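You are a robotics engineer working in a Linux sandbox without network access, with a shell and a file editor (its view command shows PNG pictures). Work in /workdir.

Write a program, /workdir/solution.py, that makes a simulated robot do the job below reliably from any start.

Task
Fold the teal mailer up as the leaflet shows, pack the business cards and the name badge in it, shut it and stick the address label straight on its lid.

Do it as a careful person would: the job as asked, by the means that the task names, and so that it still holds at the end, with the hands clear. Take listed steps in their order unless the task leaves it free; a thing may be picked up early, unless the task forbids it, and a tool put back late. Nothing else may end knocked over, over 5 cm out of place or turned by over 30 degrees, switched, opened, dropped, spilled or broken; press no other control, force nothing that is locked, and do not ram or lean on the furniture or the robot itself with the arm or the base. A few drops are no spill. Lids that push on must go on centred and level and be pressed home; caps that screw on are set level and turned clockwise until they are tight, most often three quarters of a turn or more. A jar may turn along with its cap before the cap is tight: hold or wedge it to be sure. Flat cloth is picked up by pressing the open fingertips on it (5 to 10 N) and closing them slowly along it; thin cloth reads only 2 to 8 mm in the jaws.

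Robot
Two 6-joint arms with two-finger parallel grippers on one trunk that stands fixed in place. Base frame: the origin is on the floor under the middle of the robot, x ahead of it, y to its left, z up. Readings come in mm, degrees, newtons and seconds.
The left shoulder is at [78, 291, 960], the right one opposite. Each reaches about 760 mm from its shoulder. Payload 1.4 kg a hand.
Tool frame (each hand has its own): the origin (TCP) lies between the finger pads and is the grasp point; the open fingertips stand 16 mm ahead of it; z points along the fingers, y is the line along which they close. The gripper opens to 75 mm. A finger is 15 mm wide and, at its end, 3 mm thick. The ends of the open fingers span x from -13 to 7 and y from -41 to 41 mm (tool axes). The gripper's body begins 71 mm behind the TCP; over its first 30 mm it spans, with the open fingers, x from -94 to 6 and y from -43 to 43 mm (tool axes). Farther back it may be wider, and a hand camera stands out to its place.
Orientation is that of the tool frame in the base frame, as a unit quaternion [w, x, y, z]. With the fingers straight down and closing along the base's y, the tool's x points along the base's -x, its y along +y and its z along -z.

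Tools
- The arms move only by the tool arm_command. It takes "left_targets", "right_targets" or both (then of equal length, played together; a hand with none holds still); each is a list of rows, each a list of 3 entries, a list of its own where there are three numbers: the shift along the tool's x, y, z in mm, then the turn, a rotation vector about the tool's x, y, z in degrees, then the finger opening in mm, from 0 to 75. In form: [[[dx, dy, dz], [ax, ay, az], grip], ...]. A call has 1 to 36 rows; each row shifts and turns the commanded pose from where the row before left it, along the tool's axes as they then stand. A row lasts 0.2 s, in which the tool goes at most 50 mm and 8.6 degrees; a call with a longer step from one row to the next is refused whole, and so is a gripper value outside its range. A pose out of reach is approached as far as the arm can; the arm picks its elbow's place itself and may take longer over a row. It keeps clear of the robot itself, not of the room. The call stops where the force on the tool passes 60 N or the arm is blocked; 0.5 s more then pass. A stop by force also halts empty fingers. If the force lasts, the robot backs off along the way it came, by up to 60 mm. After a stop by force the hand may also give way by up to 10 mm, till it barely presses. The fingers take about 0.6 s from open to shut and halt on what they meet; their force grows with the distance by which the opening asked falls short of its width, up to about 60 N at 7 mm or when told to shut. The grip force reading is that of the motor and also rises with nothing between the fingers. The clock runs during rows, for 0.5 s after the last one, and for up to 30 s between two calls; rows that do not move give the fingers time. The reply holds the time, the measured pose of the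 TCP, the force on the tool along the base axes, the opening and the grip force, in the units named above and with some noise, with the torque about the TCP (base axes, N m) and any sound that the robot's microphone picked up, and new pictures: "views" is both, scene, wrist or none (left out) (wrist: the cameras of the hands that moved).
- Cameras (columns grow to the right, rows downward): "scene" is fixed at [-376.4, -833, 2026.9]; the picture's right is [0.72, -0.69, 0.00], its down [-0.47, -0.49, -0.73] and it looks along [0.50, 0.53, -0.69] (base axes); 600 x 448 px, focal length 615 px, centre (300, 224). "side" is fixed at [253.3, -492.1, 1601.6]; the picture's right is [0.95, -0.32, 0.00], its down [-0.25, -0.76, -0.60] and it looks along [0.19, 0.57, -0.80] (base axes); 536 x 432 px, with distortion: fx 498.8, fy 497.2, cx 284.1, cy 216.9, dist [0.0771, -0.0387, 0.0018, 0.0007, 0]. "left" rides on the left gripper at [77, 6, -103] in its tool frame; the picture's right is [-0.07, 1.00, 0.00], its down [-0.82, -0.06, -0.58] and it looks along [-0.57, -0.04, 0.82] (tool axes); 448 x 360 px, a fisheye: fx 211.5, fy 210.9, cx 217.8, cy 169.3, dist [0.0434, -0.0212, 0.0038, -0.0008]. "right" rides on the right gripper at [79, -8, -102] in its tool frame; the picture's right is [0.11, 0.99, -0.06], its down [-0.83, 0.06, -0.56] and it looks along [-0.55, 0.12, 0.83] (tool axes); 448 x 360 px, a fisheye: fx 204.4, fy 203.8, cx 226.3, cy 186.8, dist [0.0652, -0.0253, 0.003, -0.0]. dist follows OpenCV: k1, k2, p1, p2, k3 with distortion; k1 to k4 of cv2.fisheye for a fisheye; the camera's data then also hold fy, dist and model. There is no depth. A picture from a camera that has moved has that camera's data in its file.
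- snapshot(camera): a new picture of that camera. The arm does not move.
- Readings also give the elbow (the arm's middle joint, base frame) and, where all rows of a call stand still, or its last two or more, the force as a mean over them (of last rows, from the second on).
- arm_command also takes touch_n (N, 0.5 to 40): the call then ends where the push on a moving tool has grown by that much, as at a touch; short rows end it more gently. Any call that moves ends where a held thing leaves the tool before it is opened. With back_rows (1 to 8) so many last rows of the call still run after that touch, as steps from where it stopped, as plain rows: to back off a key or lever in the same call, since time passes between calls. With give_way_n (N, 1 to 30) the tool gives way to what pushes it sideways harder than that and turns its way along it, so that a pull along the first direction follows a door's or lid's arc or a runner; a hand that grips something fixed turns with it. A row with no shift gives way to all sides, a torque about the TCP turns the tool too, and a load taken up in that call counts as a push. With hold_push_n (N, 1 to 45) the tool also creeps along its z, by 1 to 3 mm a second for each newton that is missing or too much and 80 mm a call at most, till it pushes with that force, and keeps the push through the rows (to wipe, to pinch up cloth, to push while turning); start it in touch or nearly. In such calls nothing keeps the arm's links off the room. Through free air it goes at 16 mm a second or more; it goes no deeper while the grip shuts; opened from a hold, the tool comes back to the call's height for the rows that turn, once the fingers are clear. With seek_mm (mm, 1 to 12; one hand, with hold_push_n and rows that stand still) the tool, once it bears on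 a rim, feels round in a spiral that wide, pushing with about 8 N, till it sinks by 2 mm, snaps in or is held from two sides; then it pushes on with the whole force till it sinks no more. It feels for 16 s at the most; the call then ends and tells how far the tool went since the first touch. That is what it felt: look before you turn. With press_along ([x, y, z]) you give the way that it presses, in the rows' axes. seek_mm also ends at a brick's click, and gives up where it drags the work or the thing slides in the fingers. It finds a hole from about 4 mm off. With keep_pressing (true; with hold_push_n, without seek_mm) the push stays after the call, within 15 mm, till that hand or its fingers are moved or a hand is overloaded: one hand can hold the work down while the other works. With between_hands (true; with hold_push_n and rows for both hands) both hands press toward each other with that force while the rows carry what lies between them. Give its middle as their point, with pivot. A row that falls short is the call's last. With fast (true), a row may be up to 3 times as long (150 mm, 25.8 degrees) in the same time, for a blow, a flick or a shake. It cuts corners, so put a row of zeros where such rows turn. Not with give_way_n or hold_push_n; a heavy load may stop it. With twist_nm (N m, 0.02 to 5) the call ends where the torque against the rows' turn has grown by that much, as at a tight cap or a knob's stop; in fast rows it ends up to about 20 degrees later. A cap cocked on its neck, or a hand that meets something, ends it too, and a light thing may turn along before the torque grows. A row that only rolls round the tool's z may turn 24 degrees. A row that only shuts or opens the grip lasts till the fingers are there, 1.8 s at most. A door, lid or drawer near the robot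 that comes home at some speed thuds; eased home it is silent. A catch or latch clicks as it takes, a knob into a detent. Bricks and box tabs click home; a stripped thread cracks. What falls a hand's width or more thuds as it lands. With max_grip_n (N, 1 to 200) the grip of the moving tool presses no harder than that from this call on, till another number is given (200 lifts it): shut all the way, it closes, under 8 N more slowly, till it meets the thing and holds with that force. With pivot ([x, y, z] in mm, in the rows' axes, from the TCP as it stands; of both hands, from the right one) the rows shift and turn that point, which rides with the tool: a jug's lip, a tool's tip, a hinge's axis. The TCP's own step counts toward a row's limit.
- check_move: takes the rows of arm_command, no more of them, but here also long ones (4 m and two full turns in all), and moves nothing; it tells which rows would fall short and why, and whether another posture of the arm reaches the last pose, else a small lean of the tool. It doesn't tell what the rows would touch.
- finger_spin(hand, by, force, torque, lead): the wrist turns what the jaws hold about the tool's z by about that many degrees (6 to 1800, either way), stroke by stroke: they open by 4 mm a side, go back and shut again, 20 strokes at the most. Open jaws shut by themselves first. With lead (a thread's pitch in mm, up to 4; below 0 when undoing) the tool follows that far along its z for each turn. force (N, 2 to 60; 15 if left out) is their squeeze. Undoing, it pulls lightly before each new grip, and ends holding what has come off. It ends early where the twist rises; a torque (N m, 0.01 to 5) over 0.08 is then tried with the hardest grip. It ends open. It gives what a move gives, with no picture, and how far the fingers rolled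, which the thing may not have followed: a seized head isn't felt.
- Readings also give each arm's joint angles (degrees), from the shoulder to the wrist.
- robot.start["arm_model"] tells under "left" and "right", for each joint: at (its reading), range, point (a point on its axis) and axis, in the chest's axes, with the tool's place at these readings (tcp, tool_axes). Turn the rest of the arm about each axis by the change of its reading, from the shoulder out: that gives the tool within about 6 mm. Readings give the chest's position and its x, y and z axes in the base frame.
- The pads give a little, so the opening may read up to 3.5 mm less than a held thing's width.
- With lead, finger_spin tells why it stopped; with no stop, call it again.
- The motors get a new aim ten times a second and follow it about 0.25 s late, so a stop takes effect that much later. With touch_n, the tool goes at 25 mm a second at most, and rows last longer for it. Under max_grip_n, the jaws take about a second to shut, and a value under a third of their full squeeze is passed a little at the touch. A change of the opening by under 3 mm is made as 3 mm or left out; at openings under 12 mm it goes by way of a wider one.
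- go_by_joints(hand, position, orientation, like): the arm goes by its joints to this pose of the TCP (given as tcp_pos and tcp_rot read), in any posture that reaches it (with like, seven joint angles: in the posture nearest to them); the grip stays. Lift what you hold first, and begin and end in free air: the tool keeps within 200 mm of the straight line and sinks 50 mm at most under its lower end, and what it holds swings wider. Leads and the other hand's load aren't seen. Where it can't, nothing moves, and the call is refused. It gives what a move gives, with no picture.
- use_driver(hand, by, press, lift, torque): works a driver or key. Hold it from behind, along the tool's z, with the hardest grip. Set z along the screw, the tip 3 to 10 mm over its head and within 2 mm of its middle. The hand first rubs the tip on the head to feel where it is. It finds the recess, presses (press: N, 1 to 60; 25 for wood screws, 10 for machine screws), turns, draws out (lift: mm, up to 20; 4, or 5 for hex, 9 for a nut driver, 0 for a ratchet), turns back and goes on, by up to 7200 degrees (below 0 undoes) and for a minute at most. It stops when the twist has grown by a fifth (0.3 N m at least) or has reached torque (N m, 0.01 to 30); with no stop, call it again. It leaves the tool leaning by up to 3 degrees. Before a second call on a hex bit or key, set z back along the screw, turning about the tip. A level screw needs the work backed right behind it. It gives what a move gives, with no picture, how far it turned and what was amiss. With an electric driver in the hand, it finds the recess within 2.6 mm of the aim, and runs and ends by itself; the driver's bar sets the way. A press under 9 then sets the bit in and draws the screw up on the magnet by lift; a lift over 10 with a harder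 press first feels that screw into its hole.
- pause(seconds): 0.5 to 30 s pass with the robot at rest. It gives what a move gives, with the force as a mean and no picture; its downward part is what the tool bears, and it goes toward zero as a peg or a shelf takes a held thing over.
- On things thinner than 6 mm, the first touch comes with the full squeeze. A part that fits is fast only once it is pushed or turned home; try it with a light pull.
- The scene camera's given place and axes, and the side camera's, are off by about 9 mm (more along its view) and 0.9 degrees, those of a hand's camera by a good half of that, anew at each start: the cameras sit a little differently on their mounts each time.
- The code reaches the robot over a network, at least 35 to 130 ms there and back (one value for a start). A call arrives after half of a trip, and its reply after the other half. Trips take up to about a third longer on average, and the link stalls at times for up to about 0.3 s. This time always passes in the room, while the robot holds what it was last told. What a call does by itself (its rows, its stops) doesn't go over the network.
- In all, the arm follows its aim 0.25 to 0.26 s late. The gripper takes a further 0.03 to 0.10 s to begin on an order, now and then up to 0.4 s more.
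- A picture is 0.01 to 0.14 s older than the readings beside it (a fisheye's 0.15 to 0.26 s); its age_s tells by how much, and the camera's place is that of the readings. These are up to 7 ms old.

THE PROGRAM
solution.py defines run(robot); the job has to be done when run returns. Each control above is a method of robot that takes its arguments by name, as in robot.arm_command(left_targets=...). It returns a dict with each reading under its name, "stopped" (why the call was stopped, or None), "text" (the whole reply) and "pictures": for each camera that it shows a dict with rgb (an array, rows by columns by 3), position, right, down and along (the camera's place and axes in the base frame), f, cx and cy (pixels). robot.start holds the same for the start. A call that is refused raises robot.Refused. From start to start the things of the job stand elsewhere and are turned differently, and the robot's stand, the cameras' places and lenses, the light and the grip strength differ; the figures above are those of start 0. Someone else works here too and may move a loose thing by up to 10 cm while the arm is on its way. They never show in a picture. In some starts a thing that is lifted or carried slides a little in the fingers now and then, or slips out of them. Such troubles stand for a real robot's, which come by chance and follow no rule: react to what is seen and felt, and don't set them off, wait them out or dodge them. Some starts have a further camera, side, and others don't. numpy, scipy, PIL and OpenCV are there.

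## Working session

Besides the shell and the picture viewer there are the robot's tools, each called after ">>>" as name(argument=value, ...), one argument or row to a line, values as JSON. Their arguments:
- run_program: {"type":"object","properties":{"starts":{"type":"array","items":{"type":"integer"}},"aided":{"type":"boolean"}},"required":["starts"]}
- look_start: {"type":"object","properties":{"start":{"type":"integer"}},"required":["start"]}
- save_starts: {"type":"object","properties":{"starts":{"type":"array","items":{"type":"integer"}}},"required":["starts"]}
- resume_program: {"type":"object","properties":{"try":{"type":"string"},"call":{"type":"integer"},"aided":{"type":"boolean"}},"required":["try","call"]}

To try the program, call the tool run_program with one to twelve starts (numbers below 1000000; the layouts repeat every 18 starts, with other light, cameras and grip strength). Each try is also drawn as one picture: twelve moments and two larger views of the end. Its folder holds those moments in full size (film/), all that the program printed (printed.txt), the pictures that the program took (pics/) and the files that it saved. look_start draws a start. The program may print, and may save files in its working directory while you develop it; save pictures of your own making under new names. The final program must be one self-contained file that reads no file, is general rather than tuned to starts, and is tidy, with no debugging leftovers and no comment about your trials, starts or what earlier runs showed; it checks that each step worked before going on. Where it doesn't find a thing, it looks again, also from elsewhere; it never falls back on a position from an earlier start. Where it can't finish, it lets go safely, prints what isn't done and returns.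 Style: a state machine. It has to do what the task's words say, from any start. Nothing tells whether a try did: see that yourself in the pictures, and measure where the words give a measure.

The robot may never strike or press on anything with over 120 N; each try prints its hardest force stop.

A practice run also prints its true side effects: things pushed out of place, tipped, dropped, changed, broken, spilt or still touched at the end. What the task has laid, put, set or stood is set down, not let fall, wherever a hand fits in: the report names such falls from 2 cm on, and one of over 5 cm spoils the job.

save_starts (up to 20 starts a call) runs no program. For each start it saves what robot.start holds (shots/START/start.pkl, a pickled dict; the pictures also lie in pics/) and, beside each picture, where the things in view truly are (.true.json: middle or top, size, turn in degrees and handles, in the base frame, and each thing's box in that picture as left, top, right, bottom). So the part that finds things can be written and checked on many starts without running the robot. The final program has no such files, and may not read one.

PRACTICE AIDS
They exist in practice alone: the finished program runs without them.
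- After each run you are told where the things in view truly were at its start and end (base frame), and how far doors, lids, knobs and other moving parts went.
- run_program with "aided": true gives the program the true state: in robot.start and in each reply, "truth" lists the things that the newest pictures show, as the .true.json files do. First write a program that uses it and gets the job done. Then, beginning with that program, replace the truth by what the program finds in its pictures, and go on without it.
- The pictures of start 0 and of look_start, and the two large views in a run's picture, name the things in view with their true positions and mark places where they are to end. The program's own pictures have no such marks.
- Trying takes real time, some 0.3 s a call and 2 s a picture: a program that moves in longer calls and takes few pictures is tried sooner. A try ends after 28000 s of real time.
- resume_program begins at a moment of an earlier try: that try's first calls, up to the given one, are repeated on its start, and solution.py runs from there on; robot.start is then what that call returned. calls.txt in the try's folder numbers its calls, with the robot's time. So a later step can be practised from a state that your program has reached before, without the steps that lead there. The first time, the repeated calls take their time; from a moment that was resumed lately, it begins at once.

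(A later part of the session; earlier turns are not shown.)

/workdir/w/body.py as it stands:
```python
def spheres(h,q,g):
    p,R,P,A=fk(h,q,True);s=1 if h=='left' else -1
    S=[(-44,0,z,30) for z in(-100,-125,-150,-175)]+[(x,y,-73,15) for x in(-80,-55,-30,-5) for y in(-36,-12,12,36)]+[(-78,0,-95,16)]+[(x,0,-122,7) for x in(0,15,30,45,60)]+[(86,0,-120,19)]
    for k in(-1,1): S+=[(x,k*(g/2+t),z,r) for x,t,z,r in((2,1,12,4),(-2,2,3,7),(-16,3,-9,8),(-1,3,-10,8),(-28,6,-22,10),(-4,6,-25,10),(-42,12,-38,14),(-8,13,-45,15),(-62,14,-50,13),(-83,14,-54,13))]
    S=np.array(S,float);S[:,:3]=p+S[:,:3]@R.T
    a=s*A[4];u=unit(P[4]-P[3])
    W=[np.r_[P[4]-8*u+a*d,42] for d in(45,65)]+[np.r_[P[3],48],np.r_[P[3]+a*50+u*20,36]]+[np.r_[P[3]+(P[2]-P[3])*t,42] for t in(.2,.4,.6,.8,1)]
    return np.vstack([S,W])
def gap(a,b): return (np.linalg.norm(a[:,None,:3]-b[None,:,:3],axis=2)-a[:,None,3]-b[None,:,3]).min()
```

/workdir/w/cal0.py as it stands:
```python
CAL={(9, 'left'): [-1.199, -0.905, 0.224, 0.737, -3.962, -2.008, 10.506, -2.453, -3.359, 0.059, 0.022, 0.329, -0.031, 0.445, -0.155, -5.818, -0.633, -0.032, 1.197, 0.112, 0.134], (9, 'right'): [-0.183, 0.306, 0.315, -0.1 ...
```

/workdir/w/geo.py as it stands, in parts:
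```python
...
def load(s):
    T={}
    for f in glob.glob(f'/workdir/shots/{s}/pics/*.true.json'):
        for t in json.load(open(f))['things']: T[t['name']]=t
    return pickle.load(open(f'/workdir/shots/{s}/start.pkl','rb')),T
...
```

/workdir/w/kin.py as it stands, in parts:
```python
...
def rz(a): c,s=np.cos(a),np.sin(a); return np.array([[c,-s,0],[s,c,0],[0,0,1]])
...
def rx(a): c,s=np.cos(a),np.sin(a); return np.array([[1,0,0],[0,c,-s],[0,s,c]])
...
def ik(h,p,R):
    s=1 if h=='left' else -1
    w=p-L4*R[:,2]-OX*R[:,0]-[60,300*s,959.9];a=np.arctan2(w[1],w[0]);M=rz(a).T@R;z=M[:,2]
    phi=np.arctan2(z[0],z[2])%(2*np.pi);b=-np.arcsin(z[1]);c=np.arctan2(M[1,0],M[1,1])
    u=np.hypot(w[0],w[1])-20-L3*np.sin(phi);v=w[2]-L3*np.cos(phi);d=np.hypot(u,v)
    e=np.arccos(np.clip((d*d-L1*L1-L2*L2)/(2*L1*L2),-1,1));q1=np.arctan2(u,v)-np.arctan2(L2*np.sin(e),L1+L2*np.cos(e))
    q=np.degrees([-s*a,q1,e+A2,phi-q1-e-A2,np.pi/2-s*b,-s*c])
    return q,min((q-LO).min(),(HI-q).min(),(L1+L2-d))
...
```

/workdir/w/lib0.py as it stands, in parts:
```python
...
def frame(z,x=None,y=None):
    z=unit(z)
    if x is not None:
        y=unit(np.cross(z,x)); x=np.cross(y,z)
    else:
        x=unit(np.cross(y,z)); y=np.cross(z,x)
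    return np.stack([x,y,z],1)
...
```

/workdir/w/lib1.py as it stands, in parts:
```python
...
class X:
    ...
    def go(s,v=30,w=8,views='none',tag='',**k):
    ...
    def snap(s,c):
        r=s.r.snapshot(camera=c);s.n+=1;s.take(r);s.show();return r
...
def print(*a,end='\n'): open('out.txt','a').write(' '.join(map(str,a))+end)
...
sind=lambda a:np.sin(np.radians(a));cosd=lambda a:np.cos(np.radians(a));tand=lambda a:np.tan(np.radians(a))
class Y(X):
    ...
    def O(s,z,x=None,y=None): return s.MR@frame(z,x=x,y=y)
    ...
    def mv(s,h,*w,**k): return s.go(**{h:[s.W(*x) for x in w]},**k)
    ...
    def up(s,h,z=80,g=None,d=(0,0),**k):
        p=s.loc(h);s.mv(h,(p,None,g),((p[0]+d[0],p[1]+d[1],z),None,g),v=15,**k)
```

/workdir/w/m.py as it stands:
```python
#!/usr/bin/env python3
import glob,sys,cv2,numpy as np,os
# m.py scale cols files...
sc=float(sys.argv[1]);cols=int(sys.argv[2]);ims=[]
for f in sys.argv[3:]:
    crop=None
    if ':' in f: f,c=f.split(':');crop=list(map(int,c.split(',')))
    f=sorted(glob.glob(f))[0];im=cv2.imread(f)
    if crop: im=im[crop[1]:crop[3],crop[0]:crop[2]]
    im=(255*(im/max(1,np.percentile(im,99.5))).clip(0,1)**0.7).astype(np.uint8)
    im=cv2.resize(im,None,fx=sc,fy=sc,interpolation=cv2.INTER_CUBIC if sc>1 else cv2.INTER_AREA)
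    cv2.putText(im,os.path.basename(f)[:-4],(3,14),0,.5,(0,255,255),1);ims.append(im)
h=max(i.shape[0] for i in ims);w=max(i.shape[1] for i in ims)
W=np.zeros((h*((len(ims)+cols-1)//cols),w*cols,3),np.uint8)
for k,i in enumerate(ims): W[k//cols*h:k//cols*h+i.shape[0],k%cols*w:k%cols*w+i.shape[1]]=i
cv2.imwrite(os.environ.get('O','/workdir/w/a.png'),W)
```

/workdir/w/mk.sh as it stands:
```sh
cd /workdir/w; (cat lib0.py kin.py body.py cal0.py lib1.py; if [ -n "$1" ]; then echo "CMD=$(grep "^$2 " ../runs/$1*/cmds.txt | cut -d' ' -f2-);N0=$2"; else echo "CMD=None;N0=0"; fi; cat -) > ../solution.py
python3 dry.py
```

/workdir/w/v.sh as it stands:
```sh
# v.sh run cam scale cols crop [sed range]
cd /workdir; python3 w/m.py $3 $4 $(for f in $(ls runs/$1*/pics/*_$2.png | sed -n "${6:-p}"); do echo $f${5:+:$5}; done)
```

View /workdir/w/a.png

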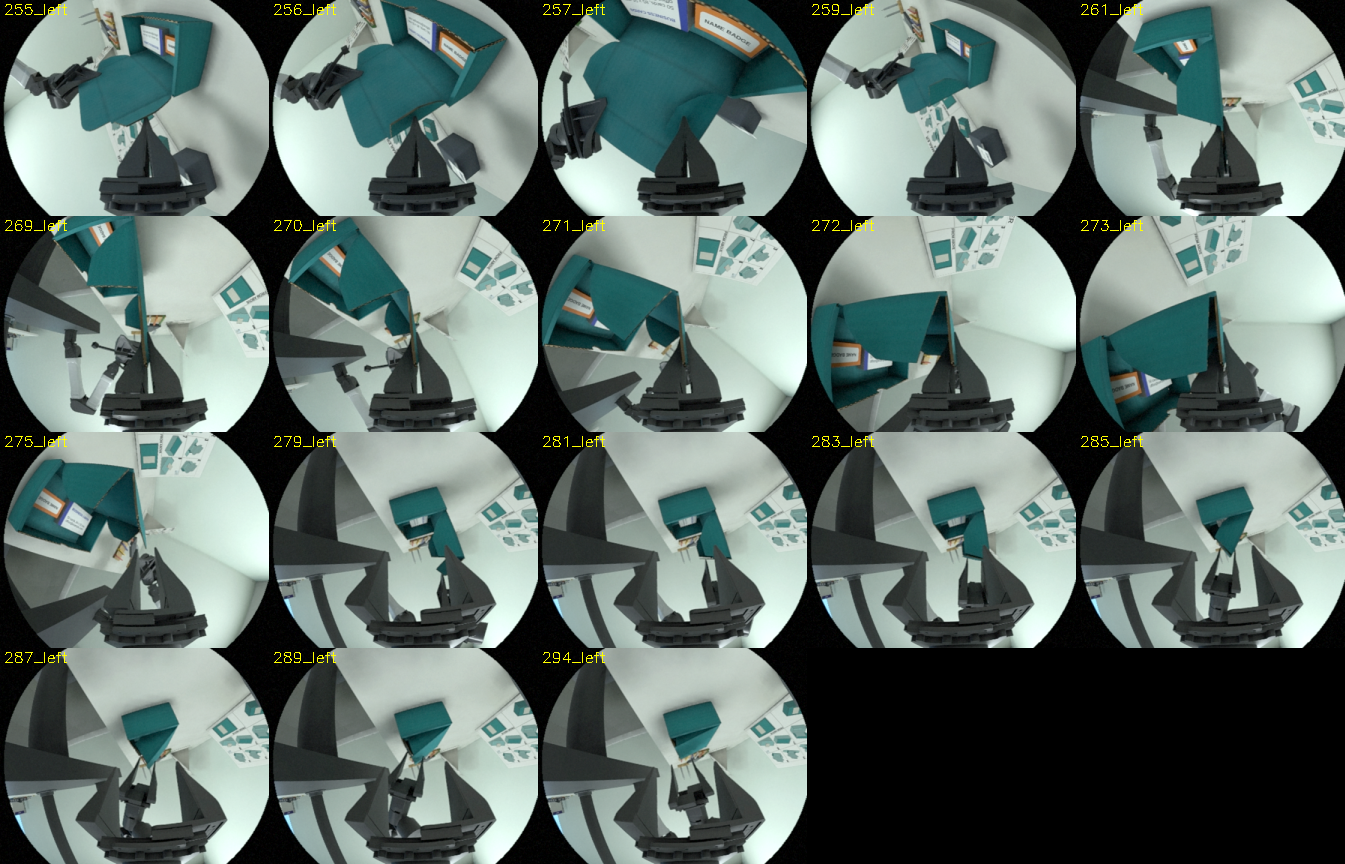

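```bash
cd /workdir; python3 - <<'E'
import sys;sys.path.insert(0,'w')
from geo import *
st,T=load(12)
for n in T:
    if 'label' in n or 'feeder' in n or 'card' in n or 'badge' in n or n=='teal mailer' or 'leaf' in n: print(T[n])
print(list(st.keys()))
E
cat > /tmp/m.txt <<'E'
def main(robot):
    b=Y(robot,12)
    Q=b.O([-.3,.2,-1],[1,0,0])
    b.mv(R,((0,-40,110),Q,0),((0,-40,80),Q,0),views='both')
    for f in(3,6,10,15):
        b.mv(R,((0,-40,62),Q,0,(0,0,-f)),views='wrist');b.snap(L)
    b.up(R,120,views='both');b.snap(L)
    b.mv(R,((200,-40,150),Q,0))
    t=b.T['address label'];c=np.array(t['centre']);u=rz(np.radians(t['yaw']+90))[:,0];print(t,u)
    Q=frame(u-[0,0,1],x=[0,0,1])
    b.go(left=[(b.P(-170,-30,200),None,75)])
    Q=frame(u-[0,0,1.5],x=-u)
    b.go(left=[(c-u*90+[0,0,70],Q,75)],views='both')
E
cat w/steps.txt /tmp/m.txt | sh w/mk.sh 040 239
```

```text
{'name': 'teal mailer', 'centre': [423.0, -19.0, 758.0], 'size': [201.0, 110.0, 2.0], 'yaw': -85.0, 'tilt': 0, 'foot_top_z': [757.0, 759.0], 'box': [169, 165, 265, 219]}
{'name': 'business cards', 'centre': [555.0, -256.0, 767.0], 'size': [94.0, 58.0, 18.0], 'yaw': -146.0, 'tilt': 0, 'foot_top_z': [757.0, 776.0], 'box': [132, 229, 161, 253]}
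{'name': 'name badge', 'centre': [410.0, -282.0, 765.0], 'size': [70.0, 35.0, 16.0], 'yaw': 55.0, 'tilt': 0, 'foot_top_z': [757.0, 774.0], 'box': [108, 197, 135, 219]}
{'name': 'address label', 'centre': [616.0, 239.0, 833.0], 'size': [56.0, 78.0, 0.0], 'yaw': -124.0, 'tilt': 0, 'foot_top_z': [832.0, 833.0]}
['stopped', 'text', 'time_s', 'left_tcp_pos', 'left_tcp_rot', 'left_force', 'left_torque', 'left_gripper_width', 'left_gripper_force', 'left_joint angles', 'left_elbow', 'right_tcp_pos', 'right_tcp_rot', 'right_force', 'right_torque', 'right_gripper_width', 'right_gripper_force', 'right_joint angles', 'right_elbow', 'chest position', 'chest axes', 'pictures', 'arm_model']
```

>>> resume_program(
  try="040_start12",
  call=239,
  aided=true,
)

```text
start 12: the program ran to its end; ended at 945 s after 14 calls; force stops 0; side effects: none; picture: runs/041_start12/film.png
truly, at the start (base frame, mm): teal mailer middle [423.0, -19.0, 758.0], turned -85.0 degrees; business cards middle [555.0, -256.0, 767.0], turned -146.0 degrees; teal mailer inside top [427.0, -19.0, 759.0], turned -85.0 degrees; name badge middle [410.0, -282.0, 765.0], turned 55.0 degrees; address label middle [616.0, 239.0, 833.0], turned -124.0 degrees; name slat middle [331.0, -508.0, 774.0], turned -96.0 degrees; name slat middle [369.0, -512.0, 774.0], turned -96.0 degrees; teal mailer left front ear middle [331.0, 96.0, 758.0], turned to -0.0 degrees (shut 90.0, open 0.0); name slat middle [407.0, -516.0, 774.0], turned -96.0 degrees; teal mailer front wall middle [340.0, -26.0, 758.0], turned to 0.0 degrees (shut 90.0, open 0.0); slat holder middle [426.0, -518.0, 764.0], turned -96.0 degrees; name slat middle [445.0, -520.0, 774.0], turned -96.0 degrees; teal mailer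 left outer wall middle [412.0, 111.0, 758.0], turned to 0.0 degrees (shut 90.0, open 0.0); teal mailer left wall top middle [409.0, 142.0, 758.0], turned to 0.0 degrees (shut 90.0, open 0.0); teal mailer left inner wall middle [407.0, 172.0, 758.0], turned to 0.0 degrees (shut 90.0, open 0.0); name slat middle [483.0, -525.0, 774.0], turned -96.0 degrees
truly, at the end (base frame, mm): teal mailer middle [399.0, -2.0, 758.0], turned -91.0 degrees; business cards middle [402.0, -37.0, 769.0], turned -90.0 degrees; name badge middle [400.0, 49.0, 767.0], turned 90.0 degrees; address label middle [616.0, 238.0, 832.0], turned -123.0 degrees; teal mailer right wall top middle [396.0, -101.0, 816.0], turned to 86.4 degrees (shut 90.0, open 0.0); teal mailer right lid wing middle [393.0, -87.0, 805.0], turned to 111.0 degrees (shut 90.0, open 0.0); teal mailer right outer wall middle [396.0, -103.0, 787.0], turned to 89.6 degrees (shut 90.0, open 0.0); label feeder middle [652.0, 214.0, 795.0], turned -123.0 degrees; teal mailer lid middle [400.0, -2.0, 825.0], turned to 80.1 degrees (shut 90.0, open 0.0); teal mailer tuck flap middle [346.0, -1.0, 808.0], turned to 97.7 degrees (shut 90.0, open 0.0); teal mailer front wall middle [343.0, -1.0, 787.0], turned to 89.2 degrees (shut 90.0, open 0.0); teal mailer left wall top middle [401.0, 97.0, 817.0], turned to 83.9 degrees (shut 90.0, open 0.0); teal mailer back wall middle [453.0, -3.0, 787.0], turned to 90.7 degrees (shut 90.0, open 0.0); teal mailer left outer wall middle [401.0, 99.0, 787.0], turned to 89.6 degrees (shut 90.0, open 0.0); teal mailer left lid wing middle [397.0, 86.0, 804.0], turned to 103.1 degrees (shut 90.0, open 0.0); name slat middle [331.0, -508.0, 774.0], turned -96.0 degrees
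truly, parts that move: teal mailer left front ear turns from 90 (shut) to 0 (open) degrees: -0 at the start, -0 to 89.5 on the way, 89.5 at the end; teal mailer front wall turns from 90 (shut) to 0 (open) degrees: 0 at the start, 0 to 89.5 on the way, 89.2 at the end; teal mailer left outer wall turns from 90 (shut) to 0 (open) degrees: 0 at the start, 0 to 89.6 on the way, 89.6 at the end; teal mailer left wall top turns from 90 (shut) to 0 (open) degrees: 0 at the start, 0 to 84.1 on the way, 83.9 at the end; teal mailer left inner wall turns from 90 (shut) to 0 (open) degrees: 0 at the start, 0 to 96.3 on the way, 96.2 at the end; teal mailer right lid wing turns from 90 (shut) to 0 (open) degrees: 0.5 at the start, 0.5 to 172 on the way, 111 at the end; teal mailer right wall top turns from 90 (shut) to 0 (open) degrees: 86.7 at the start, 86.4 to 86.7 on the way, 86.4 at the end; teal mailer left lid wing turns from 90 (shut) to 0 (open) degrees: 0.1 at the start, 0.1 to 172 on the way, 103.1 at the end
```

```bash
cd /workdir; sed -E 's/ [lr](be|fe|ow|iw|wt)=[0-9]+//g' runs/041*/out.txt; ls runs/041*/pics/*.png | xargs -n1 basename | tr '\n' ' '; sh w/v.sh 041 left 1 3
```

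```text
#240  r e-1,0,1 F0,0,0 w0.0  M 399 -2 758 -91 0 bw=91 fw=89 llw=103 l=78 rlw=104 tf=99
#241  r e-1,-1,14 F0,0,11 w0.0  M 399 -2 758 -91 0 bw=91 fw=89 llw=103 l=79 rlw=105 tf=99
 M 399 -2 758 -91 0 bw=91 fw=89 llw=103 l=79 rlw=105 tf=99
#243  r e-2,-1,13 F-4,-2,13 w0.0  M 399 -2 758 -91 0 bw=91 fw=89 llw=103 l=79 rlw=106 tf=98
 M 399 -2 758 -91 0 bw=91 fw=89 llw=103 l=79 rlw=106 tf=98
#245  r e-2,-1,12 F-2,-1,15 w0.0  M 399 -2 758 -91 0 bw=91 fw=89 llw=103 l=79 rlw=107 tf=98
 M 399 -2 758 -91 0 bw=91 fw=89 llw=103 l=79 rlw=107 tf=98
#247  r e-3,-2,11 F-2,0,22 w0.0  M 399 -2 758 -91 0 bw=91 fw=89 llw=103 l=80 rlw=109 tf=98
 M 399 -2 758 -91 0 bw=91 fw=89 llw=103 l=80 rlw=109 tf=98
#249  r e-1,-3,-5 F0,0,0 w0.0  M 399 -2 758 -91 0 bw=91 fw=89 llw=103 l=80 rlw=111 tf=98
 M 399 -2 758 -91 0 bw=91 fw=89 llw=103 l=80 rlw=111 tf=98
#251  r e3,-1,0 F1,2,-1 w0.0 
{'name': 'address label', 'centre': [616.0, 238.0, 832.0], 'size': [56.0, 78.0, 0.0], 'yaw': -123.0, 'tilt': 1, 'foot_top_z': [832.0, 833.0]} [ 0.8 -0.5  0. ]
#252  l e-3,1,-6 F-2,0,0 w74.9 
#253  l e-2,-2,-2 F-4,-1,-1 w74.9  M 399 -2 758 -91 0 bw=91 fw=89 llw=103 l=80 rlw=111 tf=98
297_right.png 297_scene.png 298_right.png 298_scene.png 299_right.png 300_left.png 301_right.png 302_left.png 303_right.png 304_left.png 305_right.png 306_left.png 307_right.png 307_scene.png 308_left.png 311_left.png 311_scene.png 
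```

View /workdir/w/a.png

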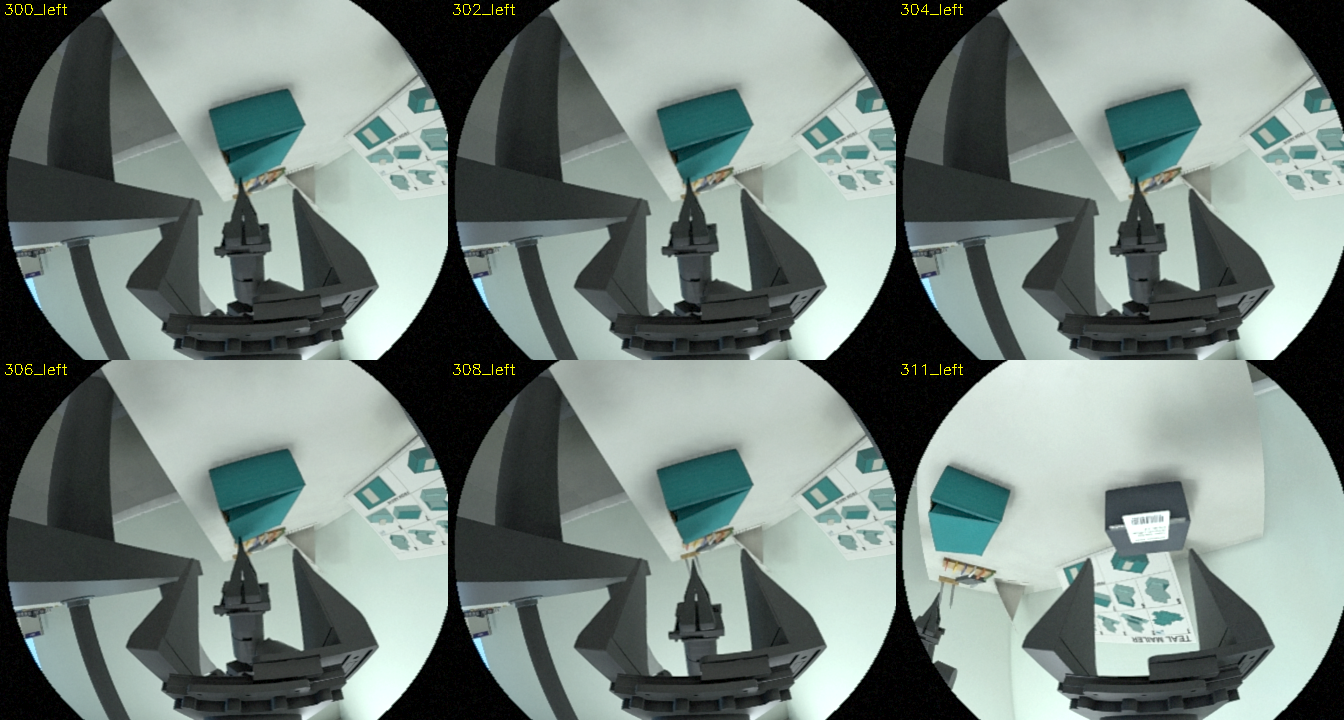

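```bash
cd /workdir; cat > /tmp/m.txt <<'E'
def main(robot):
    b=Y(robot,12)
    t=b.T['address label'];c=np.array(t['centre']);u=rz(np.radians(t['yaw']+90))[:,0];n=np.cross([0,0,1],u);Z=np.array([0,0,1.])
    def sh(): b.snap(R);print(b.T['address label'])
    Q=frame(u*cosd(30)-Z*sind(30),x=n)
    e=c-u*39
    b.go(left=[(e-u*50+Z*40,Q,30),(e-u*15+Z*8,Q,30)],right=[((480,-50,900),frame([.6,1,-.8],x=[0,0,1]),75),((500,110,850),frame([.6,1,-.3],x=[0,0,1]),75)],views='wrist')
    b.go(left=[(e+u*12+Z*0,Q,24)],views='wrist',v=10);sh()
    b.go(left=[(None,None,12),(None,None,0),(None,None,0),(None,None,0)],views='wrist');sh()
    for d,z in((14,10),(18,25),(22,45),(22,80)):
        b.go(left=[(e+u*d+Z*z,Q,0)],views='wrist',v=5);sh()
E
cat w/steps.txt /tmp/m.txt | sh w/mk.sh 041 253
```

```text
#254  l e0,0,0 F0,-1,0 w30.0 r e0,0,0 F0,-1,0 w75.0 MARGIN -59  M 399 -2 758 -91 0 bw=91 f
```

```bash
cd /workdir; sed -i 's/right=\[((480,-50,900).*75)\],views/right=[((430,-100,930),frame([.5,.8,-1],x=[0,-1,1]),75),((560,110,830),frame([.6,1,-.5],x=[0,0,1]),75)],views/' /tmp/m.txt; python3 - <<'E'
import sys;sys.path.insert(0,'w')
from kin import *
from lib0 import *
for x in([0,0,1],[0,0,-1],[1,0,0],[-1,0,0]): print(x,ik('right',np.array([560,110,830.]),frame([.6,1,-.5],x=x)))
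E
```

```text
[0, 0, 1] (array([ 32.6,  63.7,  88.8, -36.9,  65.9, 168.9]), np.float64(-50.92902735396427))
[0, 0, -1] (array([ 34.3,  57.1,  79.3, -21.1,  67.4, -10.3]), np.float64(60.93186829513518))
[1, 0, 0] (array([  37.9,   57.9,   92.3,  -35.5,   70.6, -112. ]), np.float64(6.02372086814708))
[-1, 0, 0] (array([ 29.5,  62.7,  75.6, -22.1,  63.1,  64.1]), np.float64(53.88873277561201))
```

```bash
cd /workdir; sed -i 's/frame(\[.5,.8,-1\],x=\[0,-1,1\])/frame([.5,.8,-1],x=[-1,-.3,0])/; s/((560,110,830),frame(\[.6,1,-.5\],x=\[0,0,1\])/((520,170,835),frame([.1,1,-.35],x=[-1,0,0])/' /tmp/m.txt; cat w/steps.txt /tmp/m.txt | sh w/mk.sh 041 253
```

```text
(no output)
```

>>> resume_program(
  try="041_start12",
  call=253,
  aided=true,
)

```text
start 12: the program ran to its end; ended at 961 s after 13 calls; force stops 0; side effects: post label is still touched; picture: runs/042_start12/film.png
truly, at the start (base frame, mm): teal mailer middle [423.0, -19.0, 758.0], turned -85.0 degrees; business cards middle [555.0, -256.0, 767.0], turned -146.0 degrees; teal mailer inside top [427.0, -19.0, 759.0], turned -85.0 degrees; name badge middle [410.0, -282.0, 765.0], turned 55.0 degrees; address label middle [616.0, 239.0, 833.0], turned -124.0 degrees; name slat middle [331.0, -508.0, 774.0], turned -96.0 degrees; name slat middle [369.0, -512.0, 774.0], turned -96.0 degrees; teal mailer left front ear middle [331.0, 96.0, 758.0], turned to -0.0 degrees (shut 90.0, open 0.0); name slat middle [407.0, -516.0, 774.0], turned -96.0 degrees; teal mailer front wall middle [340.0, -26.0, 758.0], turned to 0.0 degrees (shut 90.0, open 0.0); slat holder middle [426.0, -518.0, 764.0], turned -96.0 degrees; name slat middle [445.0, -520.0, 774.0], turned -96.0 degrees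; teal mailer left outer wall middle [412.0, 111.0, 758.0], turned to 0.0 degrees (shut 90.0, open 0.0); teal mailer left wall top middle [409.0, 142.0, 758.0], turned to 0.0 degrees (shut 90.0, open 0.0); teal mailer left inner wall middle [407.0, 172.0, 758.0], turned to 0.0 degrees (shut 90.0, open 0.0); name slat middle [483.0, -525.0, 774.0], turned -96.0 degrees
truly, at the end (base frame, mm): teal mailer middle [399.0, -2.0, 758.0], turned -91.0 degrees; address label middle [619.0, 234.0, 888.0], turned -123.0 degrees; teal mailer left wall top middle [401.0, 97.0, 817.0], turned to 83.9 degrees (shut 90.0, open 0.0); teal mailer left outer wall middle [401.0, 99.0, 787.0], turned to 89.6 degrees (shut 90.0, open 0.0); label feeder middle [653.0, 214.0, 795.0], turned -123.0 degrees; teal mailer left inner wall middle [401.0, 94.0, 788.0], turned to 96.1 degrees (shut 90.0, open 0.0); teal mailer left lid wing middle [397.0, 86.0, 804.0], turned to 103.1 degrees (shut 90.0, open 0.0); teal mailer back wall middle [453.0, -3.0, 787.0], turned to 90.7 degrees (shut 90.0, open 0.0); teal mailer lid middle [400.0, -2.0, 825.0], turned to 80.1 degrees (shut 90.0, open 0.0); teal mailer tuck flap middle [346.0, -1.0, 808.0], turned to 97.7 degrees (shut 90.0, open 0.0); teal mailer front wall middle [343.0, -1.0, 787.0], turned to 89.2 degrees (shut 90.0, open 0.0); teal mailer right lid wing middle [393.0, -87.0, 805.0], turned to 111.0 degrees (shut 90.0, open 0.0); teal mailer right wall top middle [396.0, -101.0, 816.0], turned to 86.4 degrees (shut 90.0, open 0.0); teal mailer right outer wall middle [396.0, -103.0, 787.0], turned to 89.6 degrees (shut 90.0, open 0.0); leaflet middle [828.0, -39.0, 890.0], turned -95.0 degrees
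truly, parts that move: teal mailer left front ear turns from 90 (shut) to 0 (open) degrees: -0 at the start, -0 to -0 on the way, -0 at the end; teal mailer front wall turns from 90 (shut) to 0 (open) degrees: 0 at the start, 0 to 89.2 on the way, 89.2 at the end; teal mailer left outer wall turns from 90 (shut) to 0 (open) degrees: 0 at the start, 0 to 89.6 on the way, 89.6 at the end; teal mailer left wall top turns from 90 (shut) to 0 (open) degrees: 0 at the start, 0 to 83.9 on the way, 83.9 at the end; teal mailer left inner wall turns from 90 (shut) to 0 (open) degrees: 0 at the start, 0 to 96.1 on the way, 96.1 at the end; teal mailer tuck flap turns from 90 (shut) to 0 (open) degrees: 98.9 at the start, 97.7 to 98.9 on the way, 97.7 at the end; teal mailer lid turns from 90 (shut) to 0 (open) degrees: 78.2 at the start, 78.2 to 80.1 on the way, 80.1 at the end; teal mailer right lid wing turns from 90 (shut) to 0 (open) degrees: 104.5 at the start, 104.5 to 111 on the way, 111 at the end
```

```bash
cd /workdir; sed -E 's/ M .*//' runs/042*/out.txt | grep .; python3 w/m.py .75 4 $(ls runs/042*/pics/*_left.png | sed -n '2,7p') $(ls runs/042*/pics/*_right.png | sed -n '2,7p')
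```

```text
#254  l e-3,0,-2 F0,0,0 w30.4 r e-1,-2,-1 F-2,-2,1 w74.8 
#255  l e-2,1,0 F-1,1,0 w24.4 
{'name': 'address label', 'centre': [616.0, 238.0, 832.0], 'size': [56.0, 78.0, 0.0], 'yaw': -123.0, 'tilt': 1, 'foot_top_z': [832.0, 833.0]}
#257  l e1,-1,7 F0,0,1 w0.2 
{'name': 'address label', 'centre': [618.0, 237.0, 839.0], 'size': [56.0, 78.0, 0.0], 'yaw': -123.0, 'tilt': 0, 'foot_top_z': [832.0, 846.0]}
#259  l e0,-1,0 F2,0,-2 w0.2 
{'name': 'address label', 'centre': [618.0, 237.0, 840.0], 'size': [56.0, 78.0, 0.0], 'yaw': -123.0, 'tilt': 3, 'foot_top_z': [832.0, 848.0]}
#261  l e-3,1,-7 F0,0,-1 w0.2 
{'name': 'address label', 'centre': [618.0, 237.0, 844.0], 'size': [56.0, 78.0, 0.0], 'yaw': -123.0, 'tilt': 16, 'foot_top_z': [832.0, 856.0]}
#263  l e-3,1,-7 F-2,0,0 w0.2 
{'name': 'address label', 'centre': [619.0, 237.0, 854.0], 'size': [56.0, 78.0, 0.0], 'yaw': -123.0, 'tilt': 35, 'foot_top_z': [832.0, 876.0]}
#265  l e-2,-2,-7 F0,0,-1 w0.2 
{'name': 'address label', 'centre': [619.0, 234.0, 888.0], 'size': [56.0, 78.0, 0.0], 'yaw': -123.0, 'tilt': 35, 'foot_top_z': [866.0, 910.0]}
```

View /workdir/w/a.png

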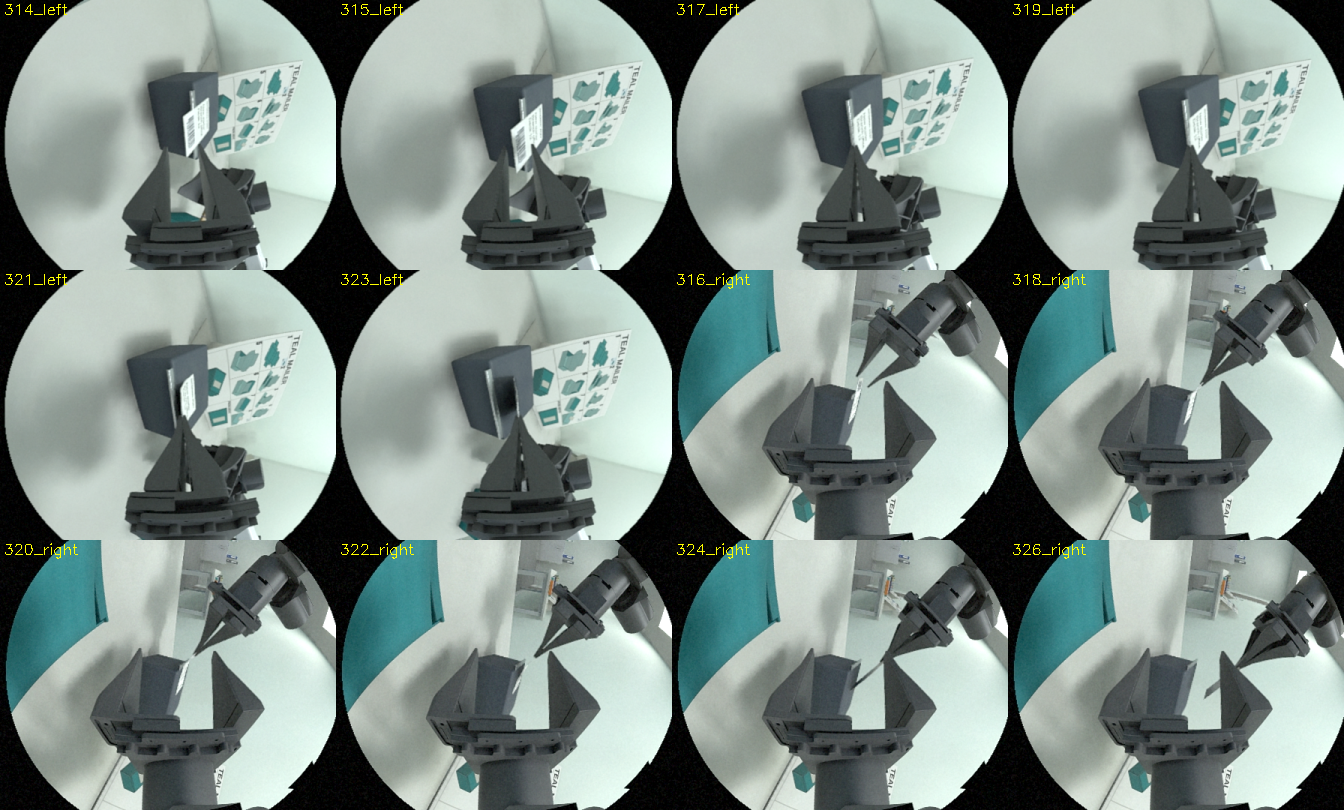

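```bash
cd /workdir; cat > /tmp/m.txt <<'E'
def main(robot):
    b=Y(robot,12)
    def sh(): b.snap(R);t=b.T['address label'];print(t['centre'],t['yaw'],t['tilt'],t['foot_top_z'])
    A=rx(np.radians(-10));P=lambda x,y,z:np.array([0,55,59.])+A@[x,y-55,z]
    Q=lambda a:b.MR@A@frame([0,cosd(a),-sind(a)],x=[-1,0,0])
    QR=b.O([-.9,.3,-1],[1,0,0])
    b.mv(R,((-120,120,170),None,75),((130,20,130),QR,75))
    b.mv(L,(P(-100,-27,110),Q(30),0),(P(0,-27,55),Q(30),0));sh()
    for z,a in((36,30),(20,25),(6,22)): b.mv(L,(P(0,-27-(36-z)*.3,z),Q(a),0),v=6);sh()
    b.mv(R,(P(0,10,30),QR,0),(P(0,10,2),QR,0),(None,None,0,(0,0,-6)),v=15);sh()
    b.mv(L,(P(0,-36,9),None,12),(None,None,12),(None,None,12),views='wrist');sh()
    for y in(-45,-60,-90): b.mv(L,(P(0,y,9),None,12),v=5,views='wrist');sh()
    b.up(R,100);b.mv(R,((100,0,110),QR,75));sh()
E
cat w/steps.txt /tmp/m.txt | sh w/mk.sh 042 265
```

```text
#267 gap5 l e0,0,0 F0,-1,0 w0.0
#269 gap13 l e0,0,0 F0,-1,0 w0.0
#275 gap3 r e-24,-22,-32 F0,-1,0 w0.0
#277 gap-3 l e0,0,0 F0,-1,0 w12.0  M 399 -2 758 -91 0 bw=91 fw=89 lbe=90 lfe=90 liw=96 llw
#279 gap4 l e0,0,0 F0,-1,0 w12.0  M 399 -2 758 -91 0 bw=91 fw=89 lbe=90 lfe=90 liw=96 llw=
```

```bash
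cd /workdir; sed -i 's/QR=b.O(\[-.9,.3,-1\]/QR=b.O([-.9,-.1,-1]/' /tmp/m.txt; cat w/steps.txt /tmp/m.txt | sh w/mk.sh 042 265
```

```text
(no output)
```

>>> resume_program(
  try="042_start12",
  call=265,
  aided=true,
)

```text
start 12: the program ran to its end; ended at 984 s after 22 calls; force stops 0; side effects: none; picture: runs/043_start12/film.png
truly, at the start (base frame, mm): teal mailer middle [423.0, -19.0, 758.0], turned -85.0 degrees; business cards middle [555.0, -256.0, 767.0], turned -146.0 degrees; teal mailer inside top [427.0, -19.0, 759.0], turned -85.0 degrees; name badge middle [410.0, -282.0, 765.0], turned 55.0 degrees; address label middle [616.0, 239.0, 833.0], turned -124.0 degrees; name slat middle [331.0, -508.0, 774.0], turned -96.0 degrees; name slat middle [369.0, -512.0, 774.0], turned -96.0 degrees; teal mailer left front ear middle [331.0, 96.0, 758.0], turned to -0.0 degrees (shut 90.0, open 0.0); name slat middle [407.0, -516.0, 774.0], turned -96.0 degrees; teal mailer front wall middle [340.0, -26.0, 758.0], turned to 0.0 degrees (shut 90.0, open 0.0); slat holder middle [426.0, -518.0, 764.0], turned -96.0 degrees; name slat middle [445.0, -520.0, 774.0], turned -96.0 degrees; teal mailer left outer wall middle [412.0, 111.0, 758.0], turned to 0.0 degrees (shut 90.0, open 0.0); teal mailer left wall top middle [409.0, 142.0, 758.0], turned to 0.0 degrees (shut 90.0, open 0.0); teal mailer left inner wall middle [407.0, 172.0, 758.0], turned to 0.0 degrees (shut 90.0, open 0.0); name slat middle [483.0, -525.0, 774.0], turned -96.0 degrees
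truly, at the end (base frame, mm): teal mailer middle [398.0, -2.0, 758.0], turned -92.0 degrees; address label middle [391.0, -7.0, 827.0], turned -91.0 degrees; teal mailer right wall top middle [395.0, -101.0, 816.0], turned to 86.4 degrees (shut 90.0, open 0.0); teal mailer tuck flap middle [345.0, -1.0, 807.0], turned to 97.7 degrees (shut 90.0, open 0.0); teal mailer right lid wing middle [392.0, -86.0, 805.0], turned to 112.1 degrees (shut 90.0, open 0.0); teal mailer front wall middle [343.0, 0.0, 787.0], turned to 89.2 degrees (shut 90.0, open 0.0); teal mailer right outer wall middle [395.0, -103.0, 787.0], turned to 89.6 degrees (shut 90.0, open 0.0); teal mailer lid middle [399.0, -2.0, 825.0], turned to 80.2 degrees (shut 90.0, open 0.0); teal mailer left lid wing middle [396.0, 86.0, 804.0], turned to 103.2 degrees (shut 90.0, open 0.0); teal mailer left wall top middle [401.0, 97.0, 817.0], turned to 83.9 degrees (shut 90.0, open 0.0); teal mailer left inner wall middle [401.0, 94.0, 788.0], turned to 96.1 degrees (shut 90.0, open 0.0); teal mailer left outer wall middle [401.0, 99.0, 787.0], turned to 89.6 degrees (shut 90.0, open 0.0); name slat middle [369.0, -512.0, 774.0], turned -96.0 degrees; name slat middle [331.0, -508.0, 774.0], turned -96.0 degrees; slat holder middle [426.0, -518.0, 764.0], turned -96.0 degrees; name slat middle [445.0, -520.0, 774.0], turned -96.0 degrees
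truly, parts that move: teal mailer left front ear turns from 90 (shut) to 0 (open) degrees: -0 at the start, -0 to 89.5 on the way, 89.5 at the end; teal mailer front wall turns from 90 (shut) to 0 (open) degrees: 0 at the start, 0 to 89.2 on the way, 89.2 at the end; teal mailer left outer wall turns from 90 (shut) to 0 (open) degrees: 0 at the start, 0 to 89.6 on the way, 89.6 at the end; teal mailer left wall top turns from 90 (shut) to 0 (open) degrees: 0 at the start, 0 to 83.9 on the way, 83.9 at the end; teal mailer left inner wall turns from 90 (shut) to 0 (open) degrees: 0 at the start, 0 to 96.1 on the way, 96.1 at the end; teal mailer right wall top turns from 90 (shut) to 0 (open) degrees: 86.4 at the start, 86.4 to 86.4 on the way, 86.4 at the end; teal mailer right lid wing turns from 90 (shut) to 0 (open) degrees: 111 at the start, 110.8 to 112.1 on the way, 112.1 at the end; teal mailer right outer wall turns from 90 (shut) to 0 (open) degrees: 89.6 at the start, 89.6 to 89.6 on the way, 89.6 at the end
```

```bash
cd /workdir; sed -E 's/ bw=.*//' runs/043*/out.txt | grep .; python3 w/m.py .75 4 $(ls runs/043*/pics/*_right.png) $(ls runs/043*/pics/*_left.png | sed -n '1p;3p') 
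```

```text
#266  r e0,2,0 F2,0,0 w74.8 
#267  l e-2,1,-3 F-1,2,0 w0.2 
 M 399 -2 758 -91 0
[402.0, -6.0, 863.0] -91.0 44 [836.0, 890.0]
#269  l e-2,-1,-1 F1,0,0 w0.2 
 M 399 -2 758 -91 0
[400.0, -7.0, 848.0] -91.0 42 [821.0, 874.0]
#271  l e-1,-2,-1 F0,1,0 w0.2 
 M 399 -2 758 -91 0
[397.0, -7.0, 840.0] -91.0 27 [821.0, 858.0]
#273  l e0,-1,1 F0,-1,0 w0.2 
 M 398 -2 758 -91 0
[394.0, -7.0, 834.0] -90.0 11 [821.0, 846.0]
#275  r e1,-4,0 F-1,-3,8 w0.0 
 M 398 -2 758 -91 0
[393.0, -7.0, 834.0] -90.0 12 [821.0, 846.0]
#277  l e-1,0,-2 F0,1,1 w12.2  M 398 -2 758 -92 0
 M 398 -2 758 -92 0
[392.0, -7.0, 831.0] -91.0 10 [821.0, 841.0]
#279  l e-1,-2,-4 F1,-1,0 w12.2  M 398 -2 758 -92 0
 M 398 -2 758 -92 0
[391.0, -7.0, 827.0] -91.0 9 [821.0, 834.0]
#281  l e-1,-2,-5 F0,-1,1 w12.2  M 398 -2 758 -92 0
 M 398 -2 758 -92 0
[391.0, -7.0, 827.0] -91.0 9 [821.0, 834.0]
#283  l e-1,-3,-4 F0,-1,0 w12.2  M 398 -2 758 -92 0
 M 398 -2 758 -92 0
[391.0, -7.0, 827.0] -91.0 9 [821.0, 833.0]
#285  r e0,-1,-6 F0,0,0 w0.0 
#286  r e2,1,-2 F2,0,-1 w75.0 
 M 398 -2 758 -92 0 fw=89 liw=96 llw=103 low=90 lwt=84 l=80 rlw=112 row=90 rwt=86 tf=98
[391.0, -7.0, 827.0] -91.0 9 [821.0, 833.0]
```

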